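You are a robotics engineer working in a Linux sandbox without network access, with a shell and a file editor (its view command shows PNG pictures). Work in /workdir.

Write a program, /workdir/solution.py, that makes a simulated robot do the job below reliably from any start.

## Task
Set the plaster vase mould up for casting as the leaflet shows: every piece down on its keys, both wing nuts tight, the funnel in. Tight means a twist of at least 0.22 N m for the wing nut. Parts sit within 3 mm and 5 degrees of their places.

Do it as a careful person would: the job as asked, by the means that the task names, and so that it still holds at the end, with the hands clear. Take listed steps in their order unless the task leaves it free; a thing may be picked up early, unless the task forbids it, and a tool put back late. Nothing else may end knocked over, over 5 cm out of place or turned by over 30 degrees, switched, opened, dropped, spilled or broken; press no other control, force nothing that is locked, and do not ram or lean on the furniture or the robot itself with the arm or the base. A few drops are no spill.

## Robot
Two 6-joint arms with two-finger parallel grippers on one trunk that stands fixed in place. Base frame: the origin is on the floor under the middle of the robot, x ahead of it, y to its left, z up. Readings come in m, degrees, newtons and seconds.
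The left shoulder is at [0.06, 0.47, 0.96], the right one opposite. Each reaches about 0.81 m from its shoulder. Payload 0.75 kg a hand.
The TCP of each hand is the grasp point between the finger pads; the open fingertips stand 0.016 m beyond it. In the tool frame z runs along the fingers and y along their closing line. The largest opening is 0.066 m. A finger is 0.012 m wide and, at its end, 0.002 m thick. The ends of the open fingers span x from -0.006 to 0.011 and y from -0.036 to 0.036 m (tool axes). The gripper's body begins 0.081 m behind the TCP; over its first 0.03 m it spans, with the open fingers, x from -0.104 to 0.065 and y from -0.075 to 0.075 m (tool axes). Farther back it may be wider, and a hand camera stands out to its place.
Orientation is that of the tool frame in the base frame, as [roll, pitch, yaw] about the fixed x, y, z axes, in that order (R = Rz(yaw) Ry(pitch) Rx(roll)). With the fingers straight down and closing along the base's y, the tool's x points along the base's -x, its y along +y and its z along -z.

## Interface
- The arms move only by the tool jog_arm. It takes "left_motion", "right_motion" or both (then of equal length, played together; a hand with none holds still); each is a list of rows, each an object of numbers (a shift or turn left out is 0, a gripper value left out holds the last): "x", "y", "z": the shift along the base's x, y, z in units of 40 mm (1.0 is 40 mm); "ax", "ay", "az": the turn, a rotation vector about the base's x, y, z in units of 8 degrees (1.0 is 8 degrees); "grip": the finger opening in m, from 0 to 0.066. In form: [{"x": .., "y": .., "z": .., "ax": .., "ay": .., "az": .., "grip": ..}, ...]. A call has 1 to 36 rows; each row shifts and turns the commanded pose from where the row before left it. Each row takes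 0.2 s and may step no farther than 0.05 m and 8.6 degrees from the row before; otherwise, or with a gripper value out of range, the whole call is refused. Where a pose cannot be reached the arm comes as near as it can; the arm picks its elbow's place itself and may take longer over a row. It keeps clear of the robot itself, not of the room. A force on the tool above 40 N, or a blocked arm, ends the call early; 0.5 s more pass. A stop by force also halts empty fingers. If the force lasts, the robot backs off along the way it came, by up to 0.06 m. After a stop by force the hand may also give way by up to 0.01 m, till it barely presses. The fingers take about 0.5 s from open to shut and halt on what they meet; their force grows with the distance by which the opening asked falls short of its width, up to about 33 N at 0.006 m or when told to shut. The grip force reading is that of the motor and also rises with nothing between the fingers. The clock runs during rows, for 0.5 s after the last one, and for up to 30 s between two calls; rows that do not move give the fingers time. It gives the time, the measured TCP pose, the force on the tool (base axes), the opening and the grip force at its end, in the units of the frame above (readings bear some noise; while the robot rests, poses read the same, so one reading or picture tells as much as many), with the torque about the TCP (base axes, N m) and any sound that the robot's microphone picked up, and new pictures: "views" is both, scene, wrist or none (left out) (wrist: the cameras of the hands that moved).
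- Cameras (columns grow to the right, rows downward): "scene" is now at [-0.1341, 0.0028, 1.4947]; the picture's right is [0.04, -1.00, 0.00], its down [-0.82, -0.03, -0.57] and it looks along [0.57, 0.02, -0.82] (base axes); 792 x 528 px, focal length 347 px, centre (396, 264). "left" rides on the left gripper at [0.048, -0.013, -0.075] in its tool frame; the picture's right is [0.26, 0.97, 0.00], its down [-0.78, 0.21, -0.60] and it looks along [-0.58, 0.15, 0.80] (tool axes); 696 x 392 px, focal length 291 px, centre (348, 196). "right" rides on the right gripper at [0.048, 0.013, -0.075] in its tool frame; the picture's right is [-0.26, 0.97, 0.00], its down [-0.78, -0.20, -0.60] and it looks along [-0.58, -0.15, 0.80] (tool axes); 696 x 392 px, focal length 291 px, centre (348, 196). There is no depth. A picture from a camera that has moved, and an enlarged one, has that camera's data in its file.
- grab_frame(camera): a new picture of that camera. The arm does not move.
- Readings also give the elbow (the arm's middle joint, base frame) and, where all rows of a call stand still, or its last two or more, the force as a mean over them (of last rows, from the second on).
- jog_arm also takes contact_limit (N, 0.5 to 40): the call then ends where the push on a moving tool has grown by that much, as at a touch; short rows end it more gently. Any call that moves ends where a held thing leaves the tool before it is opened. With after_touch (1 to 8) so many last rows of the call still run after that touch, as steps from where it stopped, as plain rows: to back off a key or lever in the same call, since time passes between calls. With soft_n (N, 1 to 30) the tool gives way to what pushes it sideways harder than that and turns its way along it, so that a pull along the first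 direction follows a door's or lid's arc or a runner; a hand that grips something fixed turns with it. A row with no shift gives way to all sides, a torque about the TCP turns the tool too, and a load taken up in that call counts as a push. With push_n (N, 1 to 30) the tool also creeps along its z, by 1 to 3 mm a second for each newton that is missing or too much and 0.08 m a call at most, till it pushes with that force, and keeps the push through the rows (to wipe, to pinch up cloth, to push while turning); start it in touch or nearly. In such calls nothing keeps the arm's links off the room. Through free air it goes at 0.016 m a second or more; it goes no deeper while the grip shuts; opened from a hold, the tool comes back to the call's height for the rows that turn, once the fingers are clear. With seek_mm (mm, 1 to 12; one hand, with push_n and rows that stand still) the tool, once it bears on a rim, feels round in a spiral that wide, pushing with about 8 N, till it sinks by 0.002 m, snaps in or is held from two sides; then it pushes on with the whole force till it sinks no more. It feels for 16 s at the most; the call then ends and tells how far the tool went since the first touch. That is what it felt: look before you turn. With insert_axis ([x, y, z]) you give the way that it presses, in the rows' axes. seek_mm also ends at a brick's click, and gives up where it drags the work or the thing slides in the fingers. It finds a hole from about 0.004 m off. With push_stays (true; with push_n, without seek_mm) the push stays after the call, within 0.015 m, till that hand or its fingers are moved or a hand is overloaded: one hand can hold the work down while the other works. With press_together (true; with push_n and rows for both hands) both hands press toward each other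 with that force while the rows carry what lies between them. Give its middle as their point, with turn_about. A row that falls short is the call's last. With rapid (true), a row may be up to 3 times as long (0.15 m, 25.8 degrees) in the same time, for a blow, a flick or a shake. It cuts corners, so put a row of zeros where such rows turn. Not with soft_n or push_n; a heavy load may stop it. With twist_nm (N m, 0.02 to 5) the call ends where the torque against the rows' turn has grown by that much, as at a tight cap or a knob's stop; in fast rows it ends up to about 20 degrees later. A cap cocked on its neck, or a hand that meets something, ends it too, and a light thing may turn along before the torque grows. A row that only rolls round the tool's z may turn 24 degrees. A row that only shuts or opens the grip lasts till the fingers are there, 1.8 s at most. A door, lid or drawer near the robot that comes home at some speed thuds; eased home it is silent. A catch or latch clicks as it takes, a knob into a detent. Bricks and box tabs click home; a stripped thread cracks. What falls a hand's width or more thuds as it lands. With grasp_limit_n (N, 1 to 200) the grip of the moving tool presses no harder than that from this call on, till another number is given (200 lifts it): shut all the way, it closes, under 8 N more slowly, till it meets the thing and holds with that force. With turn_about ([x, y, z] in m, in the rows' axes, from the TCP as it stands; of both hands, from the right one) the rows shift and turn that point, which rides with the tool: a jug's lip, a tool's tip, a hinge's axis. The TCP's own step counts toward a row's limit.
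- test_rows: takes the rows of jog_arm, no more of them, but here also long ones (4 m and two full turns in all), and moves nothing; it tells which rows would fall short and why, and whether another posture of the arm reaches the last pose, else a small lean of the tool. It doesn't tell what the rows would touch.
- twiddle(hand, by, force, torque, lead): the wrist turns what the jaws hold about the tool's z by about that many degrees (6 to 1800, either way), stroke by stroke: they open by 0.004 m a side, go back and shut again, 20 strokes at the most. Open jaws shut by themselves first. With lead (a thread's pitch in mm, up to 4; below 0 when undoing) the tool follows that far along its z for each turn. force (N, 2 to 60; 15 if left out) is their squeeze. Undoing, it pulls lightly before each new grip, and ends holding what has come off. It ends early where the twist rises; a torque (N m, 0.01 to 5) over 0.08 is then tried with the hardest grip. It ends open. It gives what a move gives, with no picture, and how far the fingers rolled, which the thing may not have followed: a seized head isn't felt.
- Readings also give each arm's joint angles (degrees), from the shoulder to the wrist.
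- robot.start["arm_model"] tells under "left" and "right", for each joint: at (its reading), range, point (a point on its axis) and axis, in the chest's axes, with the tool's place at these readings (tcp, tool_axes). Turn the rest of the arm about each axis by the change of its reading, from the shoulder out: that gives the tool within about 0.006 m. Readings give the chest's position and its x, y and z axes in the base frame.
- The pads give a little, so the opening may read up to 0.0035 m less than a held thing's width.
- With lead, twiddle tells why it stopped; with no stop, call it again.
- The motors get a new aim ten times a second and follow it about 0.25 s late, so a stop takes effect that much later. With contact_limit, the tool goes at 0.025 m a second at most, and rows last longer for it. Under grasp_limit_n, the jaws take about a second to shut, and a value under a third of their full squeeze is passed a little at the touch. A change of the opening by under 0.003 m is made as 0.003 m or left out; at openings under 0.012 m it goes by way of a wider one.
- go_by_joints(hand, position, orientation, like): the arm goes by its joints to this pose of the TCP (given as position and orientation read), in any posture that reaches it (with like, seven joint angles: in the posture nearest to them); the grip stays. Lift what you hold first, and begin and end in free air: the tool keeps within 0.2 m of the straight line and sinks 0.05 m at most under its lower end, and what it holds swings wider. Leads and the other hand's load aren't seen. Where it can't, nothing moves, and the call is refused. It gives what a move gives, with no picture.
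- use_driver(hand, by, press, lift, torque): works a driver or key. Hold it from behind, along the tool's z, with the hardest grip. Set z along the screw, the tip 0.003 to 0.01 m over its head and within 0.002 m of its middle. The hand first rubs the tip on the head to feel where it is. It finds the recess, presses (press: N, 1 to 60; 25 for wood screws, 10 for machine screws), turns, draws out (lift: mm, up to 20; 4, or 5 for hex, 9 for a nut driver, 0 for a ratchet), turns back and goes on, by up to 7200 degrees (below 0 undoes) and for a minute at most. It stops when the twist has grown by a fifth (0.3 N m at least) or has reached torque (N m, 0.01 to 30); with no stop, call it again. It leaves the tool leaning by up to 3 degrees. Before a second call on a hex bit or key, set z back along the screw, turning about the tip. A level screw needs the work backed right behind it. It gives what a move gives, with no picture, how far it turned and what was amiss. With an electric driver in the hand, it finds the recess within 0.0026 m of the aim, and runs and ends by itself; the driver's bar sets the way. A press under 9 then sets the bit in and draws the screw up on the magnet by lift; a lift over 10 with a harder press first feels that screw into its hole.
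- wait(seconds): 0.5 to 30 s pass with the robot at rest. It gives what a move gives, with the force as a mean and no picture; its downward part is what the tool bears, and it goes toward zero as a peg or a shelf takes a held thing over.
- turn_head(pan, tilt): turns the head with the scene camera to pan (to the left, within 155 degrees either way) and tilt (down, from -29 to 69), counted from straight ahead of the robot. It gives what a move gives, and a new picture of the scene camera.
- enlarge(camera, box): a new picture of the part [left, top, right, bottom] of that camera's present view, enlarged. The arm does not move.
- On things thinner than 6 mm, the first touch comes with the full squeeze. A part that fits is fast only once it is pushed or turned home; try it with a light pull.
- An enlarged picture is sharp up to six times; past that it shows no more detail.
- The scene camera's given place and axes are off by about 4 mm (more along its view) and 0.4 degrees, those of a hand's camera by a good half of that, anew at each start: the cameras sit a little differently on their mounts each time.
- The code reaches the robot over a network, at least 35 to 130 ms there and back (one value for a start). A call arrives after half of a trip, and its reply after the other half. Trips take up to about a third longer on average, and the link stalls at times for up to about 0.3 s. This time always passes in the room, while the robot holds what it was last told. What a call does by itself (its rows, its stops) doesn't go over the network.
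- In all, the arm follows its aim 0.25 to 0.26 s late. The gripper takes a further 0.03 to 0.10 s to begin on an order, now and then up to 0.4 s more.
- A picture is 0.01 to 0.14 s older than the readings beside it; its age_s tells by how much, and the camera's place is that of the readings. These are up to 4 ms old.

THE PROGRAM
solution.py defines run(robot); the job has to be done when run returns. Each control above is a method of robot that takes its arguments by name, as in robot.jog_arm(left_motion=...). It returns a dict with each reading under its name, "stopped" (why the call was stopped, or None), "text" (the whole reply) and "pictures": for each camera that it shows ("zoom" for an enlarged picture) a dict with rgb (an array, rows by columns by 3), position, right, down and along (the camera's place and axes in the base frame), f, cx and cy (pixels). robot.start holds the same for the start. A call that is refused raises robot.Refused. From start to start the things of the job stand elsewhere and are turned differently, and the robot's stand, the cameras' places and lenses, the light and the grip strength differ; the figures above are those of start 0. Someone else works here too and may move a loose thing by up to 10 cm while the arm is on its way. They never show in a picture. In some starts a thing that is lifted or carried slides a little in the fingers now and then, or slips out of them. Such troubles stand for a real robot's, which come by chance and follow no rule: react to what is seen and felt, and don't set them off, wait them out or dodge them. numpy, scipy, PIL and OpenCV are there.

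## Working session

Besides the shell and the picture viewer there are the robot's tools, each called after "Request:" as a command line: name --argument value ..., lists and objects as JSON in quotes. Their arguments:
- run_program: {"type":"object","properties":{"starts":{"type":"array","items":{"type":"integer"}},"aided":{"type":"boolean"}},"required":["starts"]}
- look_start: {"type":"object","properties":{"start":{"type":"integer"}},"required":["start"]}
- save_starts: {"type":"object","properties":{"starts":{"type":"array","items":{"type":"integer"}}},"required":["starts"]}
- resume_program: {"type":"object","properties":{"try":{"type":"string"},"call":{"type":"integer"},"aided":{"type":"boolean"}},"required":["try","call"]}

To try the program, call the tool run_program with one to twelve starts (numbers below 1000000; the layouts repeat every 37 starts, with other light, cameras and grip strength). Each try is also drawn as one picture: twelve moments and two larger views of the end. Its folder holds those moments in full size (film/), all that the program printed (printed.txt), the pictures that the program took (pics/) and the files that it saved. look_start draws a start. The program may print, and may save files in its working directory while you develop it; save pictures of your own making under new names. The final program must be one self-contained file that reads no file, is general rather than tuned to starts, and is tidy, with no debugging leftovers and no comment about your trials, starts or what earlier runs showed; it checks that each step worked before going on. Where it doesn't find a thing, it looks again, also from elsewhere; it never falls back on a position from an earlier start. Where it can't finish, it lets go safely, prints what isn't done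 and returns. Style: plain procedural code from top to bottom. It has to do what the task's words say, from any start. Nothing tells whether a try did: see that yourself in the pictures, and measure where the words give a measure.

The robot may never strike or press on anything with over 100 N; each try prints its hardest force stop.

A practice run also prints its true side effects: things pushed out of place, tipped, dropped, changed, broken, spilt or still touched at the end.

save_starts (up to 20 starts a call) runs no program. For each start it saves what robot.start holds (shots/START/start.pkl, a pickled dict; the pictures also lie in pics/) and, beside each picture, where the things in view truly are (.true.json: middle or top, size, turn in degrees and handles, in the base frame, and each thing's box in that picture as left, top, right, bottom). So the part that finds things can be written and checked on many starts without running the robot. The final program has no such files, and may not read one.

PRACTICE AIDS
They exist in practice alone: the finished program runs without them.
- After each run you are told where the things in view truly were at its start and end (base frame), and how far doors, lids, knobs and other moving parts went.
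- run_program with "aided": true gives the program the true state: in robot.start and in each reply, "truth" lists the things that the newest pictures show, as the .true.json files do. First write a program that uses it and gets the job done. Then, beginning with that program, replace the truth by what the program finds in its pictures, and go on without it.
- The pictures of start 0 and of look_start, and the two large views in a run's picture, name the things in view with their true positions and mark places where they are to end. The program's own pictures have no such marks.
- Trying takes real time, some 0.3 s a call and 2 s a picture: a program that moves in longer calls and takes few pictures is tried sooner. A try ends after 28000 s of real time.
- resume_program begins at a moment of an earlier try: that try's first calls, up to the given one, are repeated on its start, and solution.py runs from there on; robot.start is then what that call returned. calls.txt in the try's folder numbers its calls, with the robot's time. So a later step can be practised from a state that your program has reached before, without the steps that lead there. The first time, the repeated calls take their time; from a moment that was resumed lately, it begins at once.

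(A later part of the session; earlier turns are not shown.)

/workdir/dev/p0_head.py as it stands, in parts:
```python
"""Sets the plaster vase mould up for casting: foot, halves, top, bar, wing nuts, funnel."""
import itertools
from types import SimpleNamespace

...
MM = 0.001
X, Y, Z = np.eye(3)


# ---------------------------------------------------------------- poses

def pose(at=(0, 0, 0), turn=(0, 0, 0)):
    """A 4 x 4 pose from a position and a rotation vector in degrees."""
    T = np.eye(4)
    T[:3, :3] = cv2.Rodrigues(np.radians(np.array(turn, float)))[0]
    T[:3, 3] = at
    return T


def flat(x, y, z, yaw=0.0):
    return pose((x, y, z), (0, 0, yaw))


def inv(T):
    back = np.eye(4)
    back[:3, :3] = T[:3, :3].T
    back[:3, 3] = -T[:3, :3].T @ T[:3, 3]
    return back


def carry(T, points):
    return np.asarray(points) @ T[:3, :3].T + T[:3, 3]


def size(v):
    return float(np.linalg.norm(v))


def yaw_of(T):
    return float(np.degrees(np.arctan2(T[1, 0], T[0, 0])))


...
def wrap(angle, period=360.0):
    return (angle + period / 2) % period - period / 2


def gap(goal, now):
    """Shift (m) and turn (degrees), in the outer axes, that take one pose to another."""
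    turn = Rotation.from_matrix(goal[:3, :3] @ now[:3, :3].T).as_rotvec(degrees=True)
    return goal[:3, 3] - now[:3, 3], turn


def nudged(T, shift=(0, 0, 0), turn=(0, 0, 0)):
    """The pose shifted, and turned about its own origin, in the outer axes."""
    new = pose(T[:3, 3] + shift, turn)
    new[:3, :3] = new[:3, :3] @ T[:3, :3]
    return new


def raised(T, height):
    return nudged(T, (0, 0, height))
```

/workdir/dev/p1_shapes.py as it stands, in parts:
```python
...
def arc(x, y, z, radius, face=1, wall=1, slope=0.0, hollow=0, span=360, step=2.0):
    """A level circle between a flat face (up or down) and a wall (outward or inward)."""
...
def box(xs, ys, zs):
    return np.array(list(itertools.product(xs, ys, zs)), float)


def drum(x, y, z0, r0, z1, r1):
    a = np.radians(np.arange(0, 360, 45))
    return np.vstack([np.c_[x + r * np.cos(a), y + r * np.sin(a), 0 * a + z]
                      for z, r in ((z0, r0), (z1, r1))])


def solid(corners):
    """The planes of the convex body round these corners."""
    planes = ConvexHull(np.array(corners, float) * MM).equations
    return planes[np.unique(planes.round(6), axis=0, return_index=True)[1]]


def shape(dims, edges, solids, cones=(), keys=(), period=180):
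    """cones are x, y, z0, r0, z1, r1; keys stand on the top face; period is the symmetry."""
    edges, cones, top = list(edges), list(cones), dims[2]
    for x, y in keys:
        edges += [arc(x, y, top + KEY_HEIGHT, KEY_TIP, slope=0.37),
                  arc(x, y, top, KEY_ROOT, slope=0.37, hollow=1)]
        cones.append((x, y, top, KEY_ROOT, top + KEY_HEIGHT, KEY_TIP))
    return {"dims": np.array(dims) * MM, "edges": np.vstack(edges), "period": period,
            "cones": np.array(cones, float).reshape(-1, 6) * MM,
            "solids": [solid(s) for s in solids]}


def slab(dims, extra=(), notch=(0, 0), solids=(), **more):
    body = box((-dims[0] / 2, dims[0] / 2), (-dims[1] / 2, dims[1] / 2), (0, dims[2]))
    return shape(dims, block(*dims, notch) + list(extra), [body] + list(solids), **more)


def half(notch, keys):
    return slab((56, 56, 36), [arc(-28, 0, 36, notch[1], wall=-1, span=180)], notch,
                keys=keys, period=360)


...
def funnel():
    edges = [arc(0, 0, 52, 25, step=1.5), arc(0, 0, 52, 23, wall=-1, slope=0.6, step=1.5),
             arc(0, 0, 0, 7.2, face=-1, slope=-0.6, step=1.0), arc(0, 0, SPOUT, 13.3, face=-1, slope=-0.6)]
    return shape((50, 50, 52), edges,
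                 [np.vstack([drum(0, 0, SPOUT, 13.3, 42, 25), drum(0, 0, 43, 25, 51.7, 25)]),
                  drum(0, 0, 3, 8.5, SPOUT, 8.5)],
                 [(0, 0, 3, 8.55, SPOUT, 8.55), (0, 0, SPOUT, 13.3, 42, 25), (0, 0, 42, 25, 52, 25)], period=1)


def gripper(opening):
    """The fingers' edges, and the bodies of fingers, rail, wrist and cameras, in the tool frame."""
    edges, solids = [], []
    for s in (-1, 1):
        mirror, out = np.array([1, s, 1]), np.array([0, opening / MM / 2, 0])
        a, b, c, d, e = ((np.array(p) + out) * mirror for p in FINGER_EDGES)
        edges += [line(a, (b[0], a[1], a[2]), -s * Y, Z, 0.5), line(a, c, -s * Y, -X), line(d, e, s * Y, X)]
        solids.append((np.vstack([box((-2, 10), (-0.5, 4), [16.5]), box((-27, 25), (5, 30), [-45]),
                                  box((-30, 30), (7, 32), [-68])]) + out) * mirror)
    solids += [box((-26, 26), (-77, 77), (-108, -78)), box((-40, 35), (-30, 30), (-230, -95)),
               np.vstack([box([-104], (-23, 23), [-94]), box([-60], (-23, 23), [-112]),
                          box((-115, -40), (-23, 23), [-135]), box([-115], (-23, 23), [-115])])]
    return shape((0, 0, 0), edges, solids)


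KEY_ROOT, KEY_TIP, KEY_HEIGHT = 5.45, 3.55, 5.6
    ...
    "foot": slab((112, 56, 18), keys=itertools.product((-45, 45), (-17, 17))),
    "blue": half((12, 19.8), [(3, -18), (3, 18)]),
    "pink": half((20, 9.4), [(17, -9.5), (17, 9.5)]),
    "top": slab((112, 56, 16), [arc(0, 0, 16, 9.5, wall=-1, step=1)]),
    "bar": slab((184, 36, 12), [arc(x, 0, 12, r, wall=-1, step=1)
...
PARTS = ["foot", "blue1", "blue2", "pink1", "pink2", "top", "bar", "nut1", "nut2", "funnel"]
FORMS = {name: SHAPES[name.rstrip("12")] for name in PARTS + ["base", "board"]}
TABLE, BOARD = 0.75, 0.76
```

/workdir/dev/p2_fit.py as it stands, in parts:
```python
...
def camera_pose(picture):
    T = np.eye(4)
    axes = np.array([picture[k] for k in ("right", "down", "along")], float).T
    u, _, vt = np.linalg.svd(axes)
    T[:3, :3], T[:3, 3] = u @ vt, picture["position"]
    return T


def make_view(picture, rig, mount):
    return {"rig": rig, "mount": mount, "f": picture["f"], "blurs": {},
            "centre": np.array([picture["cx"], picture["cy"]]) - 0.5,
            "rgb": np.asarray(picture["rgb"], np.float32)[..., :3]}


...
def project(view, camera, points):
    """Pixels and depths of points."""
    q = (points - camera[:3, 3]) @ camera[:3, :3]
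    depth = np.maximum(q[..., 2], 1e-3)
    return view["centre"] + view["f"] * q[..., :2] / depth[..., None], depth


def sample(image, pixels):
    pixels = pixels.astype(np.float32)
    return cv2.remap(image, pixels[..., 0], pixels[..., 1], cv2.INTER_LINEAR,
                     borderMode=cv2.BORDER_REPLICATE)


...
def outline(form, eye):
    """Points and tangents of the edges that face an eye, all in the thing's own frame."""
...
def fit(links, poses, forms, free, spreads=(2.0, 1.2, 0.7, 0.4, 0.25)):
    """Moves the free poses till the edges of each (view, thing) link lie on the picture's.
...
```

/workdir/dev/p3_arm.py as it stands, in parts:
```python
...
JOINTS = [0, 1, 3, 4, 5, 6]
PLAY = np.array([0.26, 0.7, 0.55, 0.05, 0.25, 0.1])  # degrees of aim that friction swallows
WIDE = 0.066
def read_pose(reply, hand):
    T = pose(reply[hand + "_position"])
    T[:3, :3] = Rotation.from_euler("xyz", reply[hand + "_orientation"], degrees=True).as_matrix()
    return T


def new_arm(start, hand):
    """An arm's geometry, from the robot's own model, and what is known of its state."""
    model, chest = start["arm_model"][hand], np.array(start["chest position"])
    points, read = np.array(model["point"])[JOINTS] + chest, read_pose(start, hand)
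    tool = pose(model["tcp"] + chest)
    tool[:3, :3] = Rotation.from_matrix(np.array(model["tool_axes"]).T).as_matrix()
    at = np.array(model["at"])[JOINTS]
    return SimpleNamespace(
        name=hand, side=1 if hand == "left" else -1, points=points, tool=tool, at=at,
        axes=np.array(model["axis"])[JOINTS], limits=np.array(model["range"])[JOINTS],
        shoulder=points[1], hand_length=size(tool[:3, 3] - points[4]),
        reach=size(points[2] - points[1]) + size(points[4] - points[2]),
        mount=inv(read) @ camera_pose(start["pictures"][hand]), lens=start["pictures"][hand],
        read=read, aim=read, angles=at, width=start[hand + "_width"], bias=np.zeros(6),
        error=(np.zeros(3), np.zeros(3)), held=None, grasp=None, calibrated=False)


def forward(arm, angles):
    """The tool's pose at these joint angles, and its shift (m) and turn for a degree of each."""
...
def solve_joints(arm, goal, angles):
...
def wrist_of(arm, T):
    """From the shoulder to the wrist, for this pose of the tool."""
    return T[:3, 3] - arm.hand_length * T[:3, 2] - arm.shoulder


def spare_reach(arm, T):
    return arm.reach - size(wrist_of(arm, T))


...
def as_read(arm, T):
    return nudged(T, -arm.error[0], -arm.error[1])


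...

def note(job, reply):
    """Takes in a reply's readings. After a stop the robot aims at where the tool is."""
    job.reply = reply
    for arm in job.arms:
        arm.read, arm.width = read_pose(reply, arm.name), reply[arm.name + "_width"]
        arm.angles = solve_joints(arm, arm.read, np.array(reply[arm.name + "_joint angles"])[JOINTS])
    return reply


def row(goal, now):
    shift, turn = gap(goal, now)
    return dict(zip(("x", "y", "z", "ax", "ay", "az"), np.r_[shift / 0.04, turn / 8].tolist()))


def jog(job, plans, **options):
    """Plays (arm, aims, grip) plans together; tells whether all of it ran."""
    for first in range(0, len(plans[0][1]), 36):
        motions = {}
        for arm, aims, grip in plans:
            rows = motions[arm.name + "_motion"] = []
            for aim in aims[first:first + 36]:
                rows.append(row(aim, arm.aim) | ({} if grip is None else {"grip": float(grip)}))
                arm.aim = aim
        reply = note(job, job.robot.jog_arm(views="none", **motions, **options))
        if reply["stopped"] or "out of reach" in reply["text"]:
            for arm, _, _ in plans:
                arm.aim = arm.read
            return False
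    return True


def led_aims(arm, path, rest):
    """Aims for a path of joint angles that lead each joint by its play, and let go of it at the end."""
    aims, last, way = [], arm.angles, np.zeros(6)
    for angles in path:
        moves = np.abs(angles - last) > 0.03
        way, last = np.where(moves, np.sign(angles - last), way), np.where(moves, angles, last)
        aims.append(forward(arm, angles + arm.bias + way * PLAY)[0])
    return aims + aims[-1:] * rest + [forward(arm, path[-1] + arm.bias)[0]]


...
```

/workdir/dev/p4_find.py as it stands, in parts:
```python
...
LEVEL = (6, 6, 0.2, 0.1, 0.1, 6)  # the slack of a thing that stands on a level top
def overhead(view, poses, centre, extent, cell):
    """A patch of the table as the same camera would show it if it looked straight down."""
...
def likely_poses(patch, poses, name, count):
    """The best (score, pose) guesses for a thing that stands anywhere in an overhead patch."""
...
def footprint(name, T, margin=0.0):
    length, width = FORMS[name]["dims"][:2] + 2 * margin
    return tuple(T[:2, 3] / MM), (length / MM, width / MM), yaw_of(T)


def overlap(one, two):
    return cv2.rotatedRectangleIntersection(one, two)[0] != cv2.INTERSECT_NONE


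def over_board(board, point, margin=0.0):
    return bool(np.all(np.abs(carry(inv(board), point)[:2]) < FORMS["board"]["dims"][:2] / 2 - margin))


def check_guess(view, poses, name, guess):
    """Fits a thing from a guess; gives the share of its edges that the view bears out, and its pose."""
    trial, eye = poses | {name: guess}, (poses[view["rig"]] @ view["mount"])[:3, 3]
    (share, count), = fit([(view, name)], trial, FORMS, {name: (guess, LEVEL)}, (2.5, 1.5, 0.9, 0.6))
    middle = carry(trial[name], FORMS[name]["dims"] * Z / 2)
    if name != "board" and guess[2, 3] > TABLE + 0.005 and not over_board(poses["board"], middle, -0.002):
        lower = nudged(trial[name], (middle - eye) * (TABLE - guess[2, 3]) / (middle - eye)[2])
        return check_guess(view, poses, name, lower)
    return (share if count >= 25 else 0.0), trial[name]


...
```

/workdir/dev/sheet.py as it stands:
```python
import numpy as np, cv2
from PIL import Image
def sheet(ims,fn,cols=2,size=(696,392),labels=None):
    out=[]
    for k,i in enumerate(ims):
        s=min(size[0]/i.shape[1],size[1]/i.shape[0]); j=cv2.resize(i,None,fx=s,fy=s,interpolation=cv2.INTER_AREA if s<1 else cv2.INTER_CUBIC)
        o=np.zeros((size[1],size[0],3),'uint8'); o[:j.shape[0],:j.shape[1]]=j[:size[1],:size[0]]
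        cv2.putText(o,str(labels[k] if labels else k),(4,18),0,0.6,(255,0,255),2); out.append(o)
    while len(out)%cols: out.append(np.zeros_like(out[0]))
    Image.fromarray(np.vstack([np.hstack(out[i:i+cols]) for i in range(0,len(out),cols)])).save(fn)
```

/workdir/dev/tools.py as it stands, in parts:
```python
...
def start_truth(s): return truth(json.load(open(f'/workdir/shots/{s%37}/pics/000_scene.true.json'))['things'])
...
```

```bash
cd /workdir/dev; python3 - <<'E'
s=open('p1_shapes.py').read()
a=s.index('def shape('); b=s.index('def slab(')
s=s[:a]+'''def shape(dims, edges, solids, cones=(), keys=(), period=180, tint=(0, 0, 0)):
    """cones are x, y, z0, r0, z1, r1; keys stand on the top face; period is the symmetry."""
    edges, cones, top = list(edges), list(cones), dims[2]
    for x, y in keys:
        edges += [arc(x, y, top + KEY_HEIGHT, KEY_TIP, slope=0.37),
                  arc(x, y, top, KEY_ROOT, slope=0.37, hollow=1)]
        cones.append((x, y, top, KEY_ROOT, top + KEY_HEIGHT, KEY_TIP))
    edges = np.vstack(edges)
    face = box(*(np.linspace(-0.4, 0.4, int(d / 12) + 2) * d for d in dims[:2]), [top]) * MM
    walls = [drum(x, y, z, r, z, r)[:8:2] * MM for x, y, z0, r0, z1, r1 in cones
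             for z, r in np.linspace((z0, r0), (z1, r1), int((z1 - z0) / 6) + 2)]
    return {"dims": np.array(dims) * MM, "edges": edges, "period": period, "tint": np.array(tint),
            "cones": np.array(cones, float).reshape(-1, 6) * MM, "solids": [solid(s) for s in solids],
            "corners": np.vstack(solids) * MM, "face": face, "skin": np.vstack([edges[::3, :3], face] + walls)}


'''+s[b:]
s=s.replace('''def half(notch, keys):''','''def half(notch, keys, tint):''').replace("keys=keys, period=360)","keys=keys, period=360, tint=tint)")
s=s.replace("[(3, -18), (3, 18)])","[(3, -18), (3, 18)], (-1, 0, 1))").replace("[(17, -9.5), (17, 9.5)])","[(17, -9.5), (17, 9.5)], (2, -1, -1))")
s=s.replace("[arc(0, 0, 16, 9.5, wall=-1, step=1)])","[arc(0, 0, 16, 9.5, wall=-1, step=1)], tint=(1, 1, -2))")
s=s.replace("(0, 0, 42, 25, 52, 25)], period=1)","(0, 0, 42, 25, 52, 25)],\n                 period=1, tint=(-1, 2, -1))")
s=s.replace('''box((-40, 35), (-30, 30), (-230, -95)),
''','''box((-40, 35), (-30, 30), (-230, -95)),
               box((44, 65), (-23, 23), (-97, -73)),
''')
s=s.replace("def gripper(opening):","@functools.lru_cache\ndef gripper(opening):")
open('p1_shapes.py','w').write(s)
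s=open('p0_head.py').read().replace("import itertools\n","import functools\nimport itertools\n"); open('p0_head.py','w').write(s)

s=open('p3_arm.py').read()
s=s.replace("[0.26, 0.7, 0.55, 0.05, 0.25, 0.1]","[0.16, 0.8, 0.35, 0.12, 0.3, 0.2]")
s=s.replace('''        mount=inv(read) @ camera_pose(start["pictures"][hand]), lens=start["pictures"][hand],
        read=read, aim=read, angles=at, width=start[hand + "_width"], bias=np.zeros(6),
        error=(np.zeros(3), np.zeros(3)), held=None, grasp=None, calibrated=False)''','''        told_mount=inv(read) @ camera_pose(start["pictures"][hand]), mount=None,
        read=read, aim=read, angles=at, turned=at, way=np.zeros(6), bias=np.zeros(6),
        error=(np.zeros(3), np.zeros(3)), width=start[hand + "_width"], held=None, grasp=None, parked=False)''')
a=s.index('def note(')
s=s[:a]+'''def note(job, reply):
    """Takes in a reply's readings."""
    job.reply = reply
    for arm in job.arms:
        arm.read, arm.width = read_pose(reply, arm.name), reply[arm.name + "_width"]
        arm.angles = solve_joints(arm, arm.read, np.array(reply[arm.name + "_joint angles"])[JOINTS])
    return reply


def jog(job, plans, grip=None, **options):
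    """Plays the aims of (arm, aims) pairs together; tells whether all of it ran."""
    for first in range(0, len(plans[0][1]), 36):
        motions = {}
        for arm, aims in plans:
            rows = motions[arm.name + "_motion"] = []
            for aim in aims[first:first + 36]:
                shift, turn = gap(aim, arm.aim)
                rows.append(dict(zip(("x", "y", "z", "ax", "ay", "az"), np.r_[shift / 0.04, turn / 8].tolist())))
                arm.aim, arm.parked = aim, False
            if grip is not None:
                rows[0]["grip"] = float(grip)
        reply = note(job, job.robot.jog_arm(views="none", **motions, **options))
        if reply["stopped"] or "out of reach" in reply["text"]:
            dbg("STOPPED", reply["stopped"], [l for l in reply["text"].split("\\n") if "reach" in l])  # DBG
            for arm, _ in plans:
                arm.aim, arm.bias = arm.read, np.zeros(6)
            return False
    return True


def set_grip(job, arms, opening, **options):
    jog(job, [(arm, [arm.aim] * 3) for arm in arms], opening, **options)


def led_aims(arm, path):
    """Aims for a path of joint angles that lead each joint by its play, in the way it turns."""
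    aims = []
    for angles in path:
        moves = np.abs(angles - arm.turned) > 0.1
        arm.way = np.where(moves, np.sign(angles - arm.turned), arm.way)
        arm.turned = np.where(moves, angles, arm.turned)
        aims.append(forward(arm, angles + arm.bias + arm.way * PLAY)[0])
    return aims


def follow(job, paths, free=True, **options):
    """Moves (arm, joint path) pairs together. In free air the miss at the end is learned."""
    for arm, _ in paths:
        arm.turned = arm.angles
    ran = jog(job, [(arm, led_aims(arm, path + path[-1:])) for arm, path in paths], **options)
    if ran and free:
        for arm, path in paths:
            arm.bias = arm.bias + np.clip(path[-1] - arm.angles, -2, 2)
    return ran


def eased(count):
    """Shares of a way, from rest to rest, that take no step longer than one in count."""
    steps = np.minimum(np.minimum(np.arange(1, count + 3), np.arange(count + 2, 0, -1)), 3)
    return np.cumsum(steps) / steps.sum()


def straight(arm, angles, goal, step=0.012):
    """The joint path from these angles along a straight line to a pose, as the arm reads it."""
    start, path = forward(arm, angles)[0], []
    shift, turn = gap(goal, start)
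    for share in eased(int(max(size(shift) / step, size(turn) / 3)) + 1):
        angles = solve_joints(arm, in_reach(arm, nudged(start, share * shift, share * turn), 0.003), angles)
        path.append(angles)
    return path


def swept(arm, angles, goal):
    """The joint path on which all joints turn evenly from these angles to those."""
    shares = np.linspace(0, 1, 6)[:, None]
    stations = [forward(arm, between)[0] for between in angles + shares * (goal - angles)]
    gaps = [gap(b, a) for a, b in zip(stations, stations[1:])]
    count = int(5 * max(max(size(shift) / 0.022, size(turn) / 5) for shift, turn in gaps)) + 1
    return list(angles + eased(count)[:, None] * (goal - angles))


def in_reach(arm, T, spare=0.008):
    """The pose, leant toward the shoulder as far as it takes to reach it."""
    for _ in range(60):
        short = spare - spare_reach(arm, T)
        if short < 1e-4:
            break
        axis = np.cross(T[:3, 2], wrist_of(arm, T))
        T = nudged(T, turn=axis / size(axis) * min(2.0, short / 0.0035))
    return T


def shift_by(job, arm, shift, step=0.012, **options):
    return follow(job, [(arm, straight(arm, arm.angles, nudged(arm.read, shift), step))], **options)


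def settle(job, arm, goal, slack):
    """Brings the tool to a true pose with a run-up from above, so that friction holds each joint
    back as it will on the way down from there. Repeats that till the tool is within the slack."""
    goal = in_reach(arm, as_read(arm, goal), 0.003)
    for _ in range(5):
        end = solve_joints(arm, goal, arm.angles)
        down = solve_joints(arm, raised(goal, -0.008), end) - end
        start = end - np.where(down > -0.05, 1, -1) * np.maximum(np.abs(down), 1.5 * PLAY)
        lead_in = straight(arm, arm.angles, forward(arm, start)[0])
        if not follow(job, [(arm, lead_in + lead_in[-1:] * 2 + list(np.linspace(start, end, 7)[1:]))]):
            return False
        shift, turn = gap(goal, arm.read)
        dbg("   settle", (shift / MM).round(1), turn.round(1))  # DBG
        if size(shift[:2]) < slack and abs(shift[2]) < 0.003 and size(turn) < 0.8:
            break
    return True
'''
open('p3_arm.py','w').write(s)

s=open('p4_find.py').read()
a=s.index('def check_guess(')
s=s[:a]+'''def tint_fits(view, poses, name):
    form, camera = FORMS[name], poses[view["rig"]] @ view["mount"]
    colour = sample(view["rgb"], project(view, camera, carry(poses[name], form["face"]))[0][None])[0].mean(axis=0)
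    return colour @ form["tint"] >= 0.5 * size(colour - colour.mean()) * size(form["tint"])


def enough(name):
    """The share of a thing's edges that a picture has to bear out."""
    return 0.58 if name == "funnel" else 0.72


def check_guess(view, poses, name, guess):
    """Fits a thing from a guess; gives the share of its edges that the view bears out, and its pose.
    The share is None where the view shows too little of the place."""
    trial, eye = poses | {name: guess}, (poses[view["rig"]] @ view["mount"])[:3, 3]
    (share, count), = fit([(view, name)], trial, FORMS, {name: (guess, LEVEL)}, (2.5, 1.5, 0.9, 0.6))
    middle = carry(trial[name], FORMS[name]["dims"] * Z / 2)
    if name != "board" and abs(guess[2, 3] - BOARD) < 0.004 and not over_board(poses["board"], middle, -0.002):
        lower = nudged(trial[name], (middle - eye) * (TABLE - guess[2, 3]) / (middle - eye)[2])
        return check_guess(view, poses, name, lower)
    if count < 0.3 * len(outline(FORMS[name], carry(inv(guess), eye))[0]):
        return None, guess
    return share * (1 if tint_fits(view, trial, name) else 0.7), trial[name]


def leaflet_frame(board):
    """The middle of the board's far edge, with x pointing away; the leaflet stands behind it."""
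    return flat(*board[:2, 3], TABLE, wrap(yaw_of(board) + 90, 180)) @ pose((FORMS["board"]["dims"][1] / 2, 0, 0))


def search(patches, poses, name):
    """Looks for a thing in (view, patch) pairs, where nothing else is known to be; gives its pose or None."""
    count = 16 if name.startswith("nut") else 6
    guesses = [(value, T, view) for view, patch in patches for value, T in likely_poses(patch, poses, name, count)]
    taken = [footprint(other, poses[other], -0.007) for other in poses if other in FORMS and other != "board"]
    checks = []
    for _, T, view in sorted(guesses, key=lambda guess: -guess[0]):
        behind = carry(inv(leaflet_frame(poses["board"])), T[:3, 3]) if "board" in poses else np.zeros(3)
        if (behind[0] < 0.06 or abs(behind[1]) > 0.3) and len(checks) < count and \\
                not any(overlap(footprint(name, T, -0.005), place) for place in taken):
            checks.append(check_guess(view, poses, name, T))
    share, T = max(checks, key=lambda check: check[0] or 0.0, default=(None, None))
    dbg("  search", name, share and round(share, 2), T is not None and (T[:3, 3].round(3), round(yaw_of(T))))  # DBG
    return T if (share or 0.0) > enough(name) else None
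'''
open('p4_find.py','w').write(s)
s=open('p0_head.py').read()
if 'def dbg' not in s:
    s=s.replace("X, Y, Z = np.eye(3)\n","X, Y, Z = np.eye(3)\nnp.set_printoptions(precision=4, suppress=True, linewidth=170)  # DBG\nDBG = []  # DBG\ndef dbg(*a): DBG.append(' '.join(str(x) for x in a)); open('dbg.txt', 'a').write(DBG[-1] + '\\n')  # DBG\n")
open('p0_head.py','w').write(s)
E
cat >> tools.py <<'E'
def dbg(*a): DBG.append(' '.join(str(x) for x in a))
E
cat > /tmp/sv.py <<'E'
exec(open('/workdir/dev/tools.py').read())
for s in range(12):
    S=pickle.load(open(f'/workdir/runs/006_start{s}/survey.pkl','rb')); G=start_truth(s); P={'head':camera_pose(S['full'])}
    t0=time.time(); full=make_view(S['full'],'head',np.eye(4)); tiles=[make_view(t,'head',np.eye(4)) for t in S['tiles']]
    P['board']=search([(full,overhead(full,P,(.47,0),(1.,1.3),.005))],P,'board'); out=[]
    big=[(v,overhead(v,P,(.48,y),(.5,.5),.0018)) for v,y in zip(tiles,(.28,0,-.28))]
    fine=[(v,overhead(v,P,(.48,y),(.5,.5),.001)) for v,y in zip(tiles,(.28,0,-.28))]
    for n in ['base']+PARTS[:7]+['funnel','nut1','nut2']:
        T=search(fine if 'nut' in n else big,P,n)
        same=[G[m] for m in G if m.rstrip('12')==n.rstrip('12')]
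        ok=lambda T:any(size(T[:3,3]-g[:3,3])<.015 and (n=='funnel' or abs(wrap(yaw_of(T)-yaw_of(g),FORMS[n]['period']))<6) for g in same)
        if T is None or not ok(T): out.append(DBG[-1])
        if T is not None: P[n]=T
    print(s,' '.join(out),f'{time.time()-t0:.0f}s',end='; ')
E
python3 /tmp/sv.py
```

```text
0  5s; 1  5s; 2  6s; 3  6s; 4  6s; 5  6s; 6  6s; 7  6s; 8  6s; 9  6s; 10  6s; 11  6s; 
```

```bash
cd /workdir; ls; ls dev runs; wc -l dev/*.py
```

```text
dev
pics
runs
shots
solution.py
start0
dev:
basic.py
build.py
p0_head.py
p1_shapes.py
p2_fit.py
p3_arm.py
p4_find.py
parfit.py
sheet.py
tools.py
x_data.py
x_id.py

runs:
001_start0
003_start0
004_start0
005_start0
006_start0
006_start1
006_start10
006_start11
006_start2
006_start3
006_start4
006_start5
006_start6
006_start7
006_start8
006_start9
007_start0
008_start0
   43 dev/basic.py
    5 dev/build.py
   74 dev/p0_head.py
  144 dev/p1_shapes.py
  216 dev/p2_fit.py
  201 dev/p3_arm.py
  100 dev/p4_find.py
   31 dev/parfit.py
   10 dev/sheet.py
   48 dev/tools.py
   42 dev/x_data.py
   30 dev/x_id.py
  944 total
```

```bash
cd /workdir/dev; cat p0_head.py p1_shapes.py
```

```text
"""Sets the plaster vase mould up for casting: foot, halves, top, bar, wing nuts, funnel."""
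import functools
import itertools
from types import SimpleNamespace

import cv2
import numpy as np
from scipy.spatial import ConvexHull
from scipy.spatial.transform import Rotation

MM = 0.001
X, Y, Z = np.eye(3)
np.set_printoptions(precision=4, suppress=True, linewidth=170)  # DBG
DBG = []  # DBG
def dbg(*a): DBG.append(' '.join(str(x) for x in a)); open('dbg.txt', 'a').write(DBG[-1] + '\n')  # DBG


# ---------------------------------------------------------------- poses

def pose(at=(0, 0, 0), turn=(0, 0, 0)):
    """A 4 x 4 pose from a position and a rotation vector in degrees."""
    T = np.eye(4)
    T[:3, :3] = cv2.Rodrigues(np.radians(np.array(turn, float)))[0]
    T[:3, 3] = at
    return T


def flat(x, y, z, yaw=0.0):
    return pose((x, y, z), (0, 0, yaw))


def inv(T):
    back = np.eye(4)
    back[:3, :3] = T[:3, :3].T
    back[:3, 3] = -T[:3, :3].T @ T[:3, 3]
    return back


def carry(T, points):
    return np.asarray(points) @ T[:3, :3].T + T[:3, 3]


def size(v):
    return float(np.linalg.norm(v))


def yaw_of(T):
    return float(np.degrees(np.arctan2(T[1, 0], T[0, 0])))


def tilt_of(T):
    return float(np.degrees(np.arccos(np.clip(T[2, 2], -1, 1))))


def wrap(angle, period=360.0):
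    return (angle + period / 2) % period - period / 2


def gap(goal, now):
    """Shift (m) and turn (degrees), in the outer axes, that take one pose to another."""
    turn = Rotation.from_matrix(goal[:3, :3] @ now[:3, :3].T).as_rotvec(degrees=True)
    return goal[:3, 3] - now[:3, 3], turn


def nudged(T, shift=(0, 0, 0), turn=(0, 0, 0)):
    """The pose shifted, and turned about its own origin, in the outer axes."""
    new = pose(T[:3, 3] + shift, turn)
    new[:3, :3] = new[:3, :3] @ T[:3, :3]
    return new


def raised(T, height):
    return nudged(T, (0, 0, height))


# ---------------------------------------------------------------- shapes (drawn in mm)
# An edge sample is a row: point, tangent, the normals of its two faces, 1 if it is a hollow edge.

def line(a, b, face1, face2, step=2.0):
    a, b = np.array(a, float), np.array(b, float)
    count = max(2, round(size(b - a) / step))
    points = a + np.outer((np.arange(count) + 0.5) / count, b - a)
    rest = np.r_[(b - a) / size(b - a), face1, face2, 0]
    return np.c_[points * MM, np.tile(rest, (count, 1))]


def arc(x, y, z, radius, face=1, wall=1, slope=0.0, hollow=0, span=360, step=2.0):
    """A level circle between a flat face (up or down) and a wall (outward or inward)."""
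    count = max(8, round(np.radians(span) * radius / step))
    a = np.radians(span) * ((np.arange(count) + 0.5) / count - 0.5)
    c, s, o = np.cos(a), np.sin(a), np.zeros(count)
    return np.c_[(x + radius * c) * MM, (y + radius * s) * MM, o + z * MM, -s, c, o,
                 o, o, o + face, wall * c, wall * s, o + slope, o + hollow]


def block(length, width, height, notch=(0, 0)):
    """Edges of a block; notch gives the radii of a cavity in its -x face, below and above."""
    a, b, edges = length / 2, width / 2, []
    for z, face, radius in ((0, -Z, notch[0]), (height, Z, notch[1])):
        edges.append(line((a, -b, z), (a, b, z), face, X))
        for s in (-1, 1):
            edges.append(line((-a, s * b, z), (a, s * b, z), face, s * Y))
            edges.append(line((-a, s * radius, z), (-a, s * b, z), face, -X))
    for sx, sy in itertools.product((-1, 1), repeat=2):
        edges.append(line((sx * a, sy * b, 0), (sx * a, sy * b, height), sx * X, sy * Y))
    return edges


def box(xs, ys, zs):
    return np.array(list(itertools.product(xs, ys, zs)), float)


def drum(x, y, z0, r0, z1, r1):
    a = np.radians(np.arange(0, 360, 45))
    return np.vstack([np.c_[x + r * np.cos(a), y + r * np.sin(a), 0 * a + z]
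                      for z, r in ((z0, r0), (z1, r1))])


def solid(corners):
    """The planes of the convex body round these corners."""
    planes = ConvexHull(np.array(corners, float) * MM).equations
    return planes[np.unique(planes.round(6), axis=0, return_index=True)[1]]


def shape(dims, edges, solids, cones=(), keys=(), period=180, tint=(0, 0, 0)):
    """cones are x, y, z0, r0, z1, r1; keys stand on the top face; period is the symmetry."""
    edges, cones, top = list(edges), list(cones), dims[2]
    for x, y in keys:
        edges += [arc(x, y, top + KEY_HEIGHT, KEY_TIP, slope=0.37),
                  arc(x, y, top, KEY_ROOT, slope=0.37, hollow=1)]
        cones.append((x, y, top, KEY_ROOT, top + KEY_HEIGHT, KEY_TIP))
    edges = np.vstack(edges)
    face = box(*(np.linspace(-0.4, 0.4, int(d / 12) + 2) * d for d in dims[:2]), [top]) * MM
    walls = [drum(x, y, z, r, z, r)[:8:2] * MM for x, y, z0, r0, z1, r1 in cones
             for z, r in np.linspace((z0, r0), (z1, r1), int((z1 - z0) / 6) + 2)]
    return {"dims": np.array(dims) * MM, "edges": edges, "period": period, "tint": np.array(tint),
            "cones": np.array(cones, float).reshape(-1, 6) * MM, "solids": [solid(s) for s in solids],
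            "corners": np.vstack(solids) * MM, "face": face, "skin": np.vstack([edges[::3, :3], face] + walls)}


def slab(dims, extra=(), notch=(0, 0), solids=(), **more):
    body = box((-dims[0] / 2, dims[0] / 2), (-dims[1] / 2, dims[1] / 2), (0, dims[2]))
    return shape(dims, block(*dims, notch) + list(extra), [body] + list(solids), **more)


def half(notch, keys, tint):
    return slab((56, 56, 36), [arc(-28, 0, 36, notch[1], wall=-1, span=180)], notch,
                keys=keys, period=360, tint=tint)


def wing_nut():
    edges = [arc(0, 0, HUB_TOP, 8.55, step=0.8), arc(0, 0, HUB_TOP, 4.4, wall=-1, step=0.5),
             arc(0, 0, 0, 9, face=-1, step=1.2)]
    solids = [drum(0, 0, 0, 8.8, HUB_TOP - 0.3, 8.8)]
    for s in (-1, 1):
        rim = [np.array([s * r, 0, z])
               for r, z in ((9, 2.3), (14, 3), (20, 14), (19, 19.9), (14, 19.9), (8.8, 11.4))]
        faces = [s * np.cross(b - a, Y) / size(b - a) * -1 for a, b in zip(rim, rim[1:])]
        for k, face in enumerate(faces):
            edges += [line(rim[k] + 1.9 * side, rim[k + 1] + 1.9 * side, face, side, 1.0)
                      for side in (Y, -Y)]
            if k:
                edges.append(line(rim[k] - 1.6 * Y, rim[k] + 1.6 * Y, faces[k - 1], face, 1.0))
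        solids.append([p + 1.9 * side for p in rim for side in (Y, -Y)])
    return shape((40, 18, 20), edges, solids, [(0, 0, 0.5, 9, HUB_TOP - 0.5, 9)])


def funnel():
    edges = [arc(0, 0, 52, 25, step=1.5), arc(0, 0, 52, 23, wall=-1, slope=0.6, step=1.5),
             arc(0, 0, 0, 7.2, face=-1, slope=-0.6, step=1.0), arc(0, 0, SPOUT, 13.3, face=-1, slope=-0.6)]
    return shape((50, 50, 52), edges,
                 [np.vstack([drum(0, 0, SPOUT, 13.3, 42, 25), drum(0, 0, 43, 25, 51.7, 25)]),
                  drum(0, 0, 3, 8.5, SPOUT, 8.5)],
                 [(0, 0, 3, 8.55, SPOUT, 8.55), (0, 0, SPOUT, 13.3, 42, 25), (0, 0, 42, 25, 52, 25)],
                 period=1, tint=(-1, 2, -1))


@functools.lru_cache
def gripper(opening):
    """The fingers' edges, and the bodies of fingers, rail, wrist and cameras, in the tool frame."""
    edges, solids = [], []
    for s in (-1, 1):
        mirror, out = np.array([1, s, 1]), np.array([0, opening / MM / 2, 0])
        a, b, c, d, e = ((np.array(p) + out) * mirror for p in FINGER_EDGES)
        edges += [line(a, (b[0], a[1], a[2]), -s * Y, Z, 0.5), line(a, c, -s * Y, -X), line(d, e, s * Y, X)]
        solids.append((np.vstack([box((-2, 10), (-0.5, 4), [16.5]), box((-27, 25), (5, 30), [-45]),
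                                  box((-30, 30), (7, 32), [-68])]) + out) * mirror)
    solids += [box((-26, 26), (-77, 77), (-108, -78)), box((-40, 35), (-30, 30), (-230, -95)),
               box((44, 65), (-23, 23), (-97, -73)),
               np.vstack([box([-104], (-23, 23), [-94]), box([-60], (-23, 23), [-112]),
                          box((-115, -40), (-23, 23), [-135]), box([-115], (-23, 23), [-115])])]
    return shape((0, 0, 0), edges, solids)


KEY_ROOT, KEY_TIP, KEY_HEIGHT = 5.45, 3.55, 5.6
ROD_X, ROD_TOP, HUB_TOP, SPOUT = 76, 148, 10.9, 24
FINGER_EDGES = [(-0.6, -0.6, 15), (7.5, -0.6, 15), (-13.9, 3.1, -22), (8.7, 2.8, 15), (16.4, 17.9, -22)]
SHAPES = {
    "base": slab((200, 110, 12), [arc(x, 0, ROD_TOP, 3.05, slope=1, step=0.7) for x in (-ROD_X, ROD_X)],
                 solids=[drum(x, 0, 12, 3.7, ROD_TOP - 1, 3.7) for x in (-ROD_X, ROD_X)],
                 cones=[(x, 0, low, r, high, r) for x in (-ROD_X, ROD_X)
                        for low, high, r in ((14, 116, 3.7), (120, ROD_TOP - 2, 3.95))],
                 keys=[(-40, 0), (40, 0)]),
    "foot": slab((112, 56, 18), keys=itertools.product((-45, 45), (-17, 17))),
    "blue": half((12, 19.8), [(3, -18), (3, 18)], (-1, 0, 1)),
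    "pink": half((20, 9.4), [(17, -9.5), (17, 9.5)], (2, -1, -1)),
    "top": slab((112, 56, 16), [arc(0, 0, 16, 9.5, wall=-1, step=1)], tint=(1, 1, -2)),
    "bar": slab((184, 36, 12), [arc(x, 0, 12, r, wall=-1, step=1)
                                for x, r in ((-ROD_X, 4.9), (0, 9.5), (ROD_X, 4.9))]),
    "nut": wing_nut(),
    "funnel": funnel(),
    "board": slab((800, 320, 10), [arc(200, 0, 26, 15, step=1), arc(200, 0, 26, 8, wall=-1, step=1)],
                  solids=[drum(200, 0, 10, 15, 25.7, 15)], cones=[(200, 0, 10, 15, 26, 15)], period=360),
}

PARTS = ["foot", "blue1", "blue2", "pink1", "pink2", "top", "bar", "nut1", "nut2", "funnel"]
FORMS = {name: SHAPES[name.rstrip("12")] for name in PARTS + ["base", "board"]}
TABLE, BOARD = 0.75, 0.76
```

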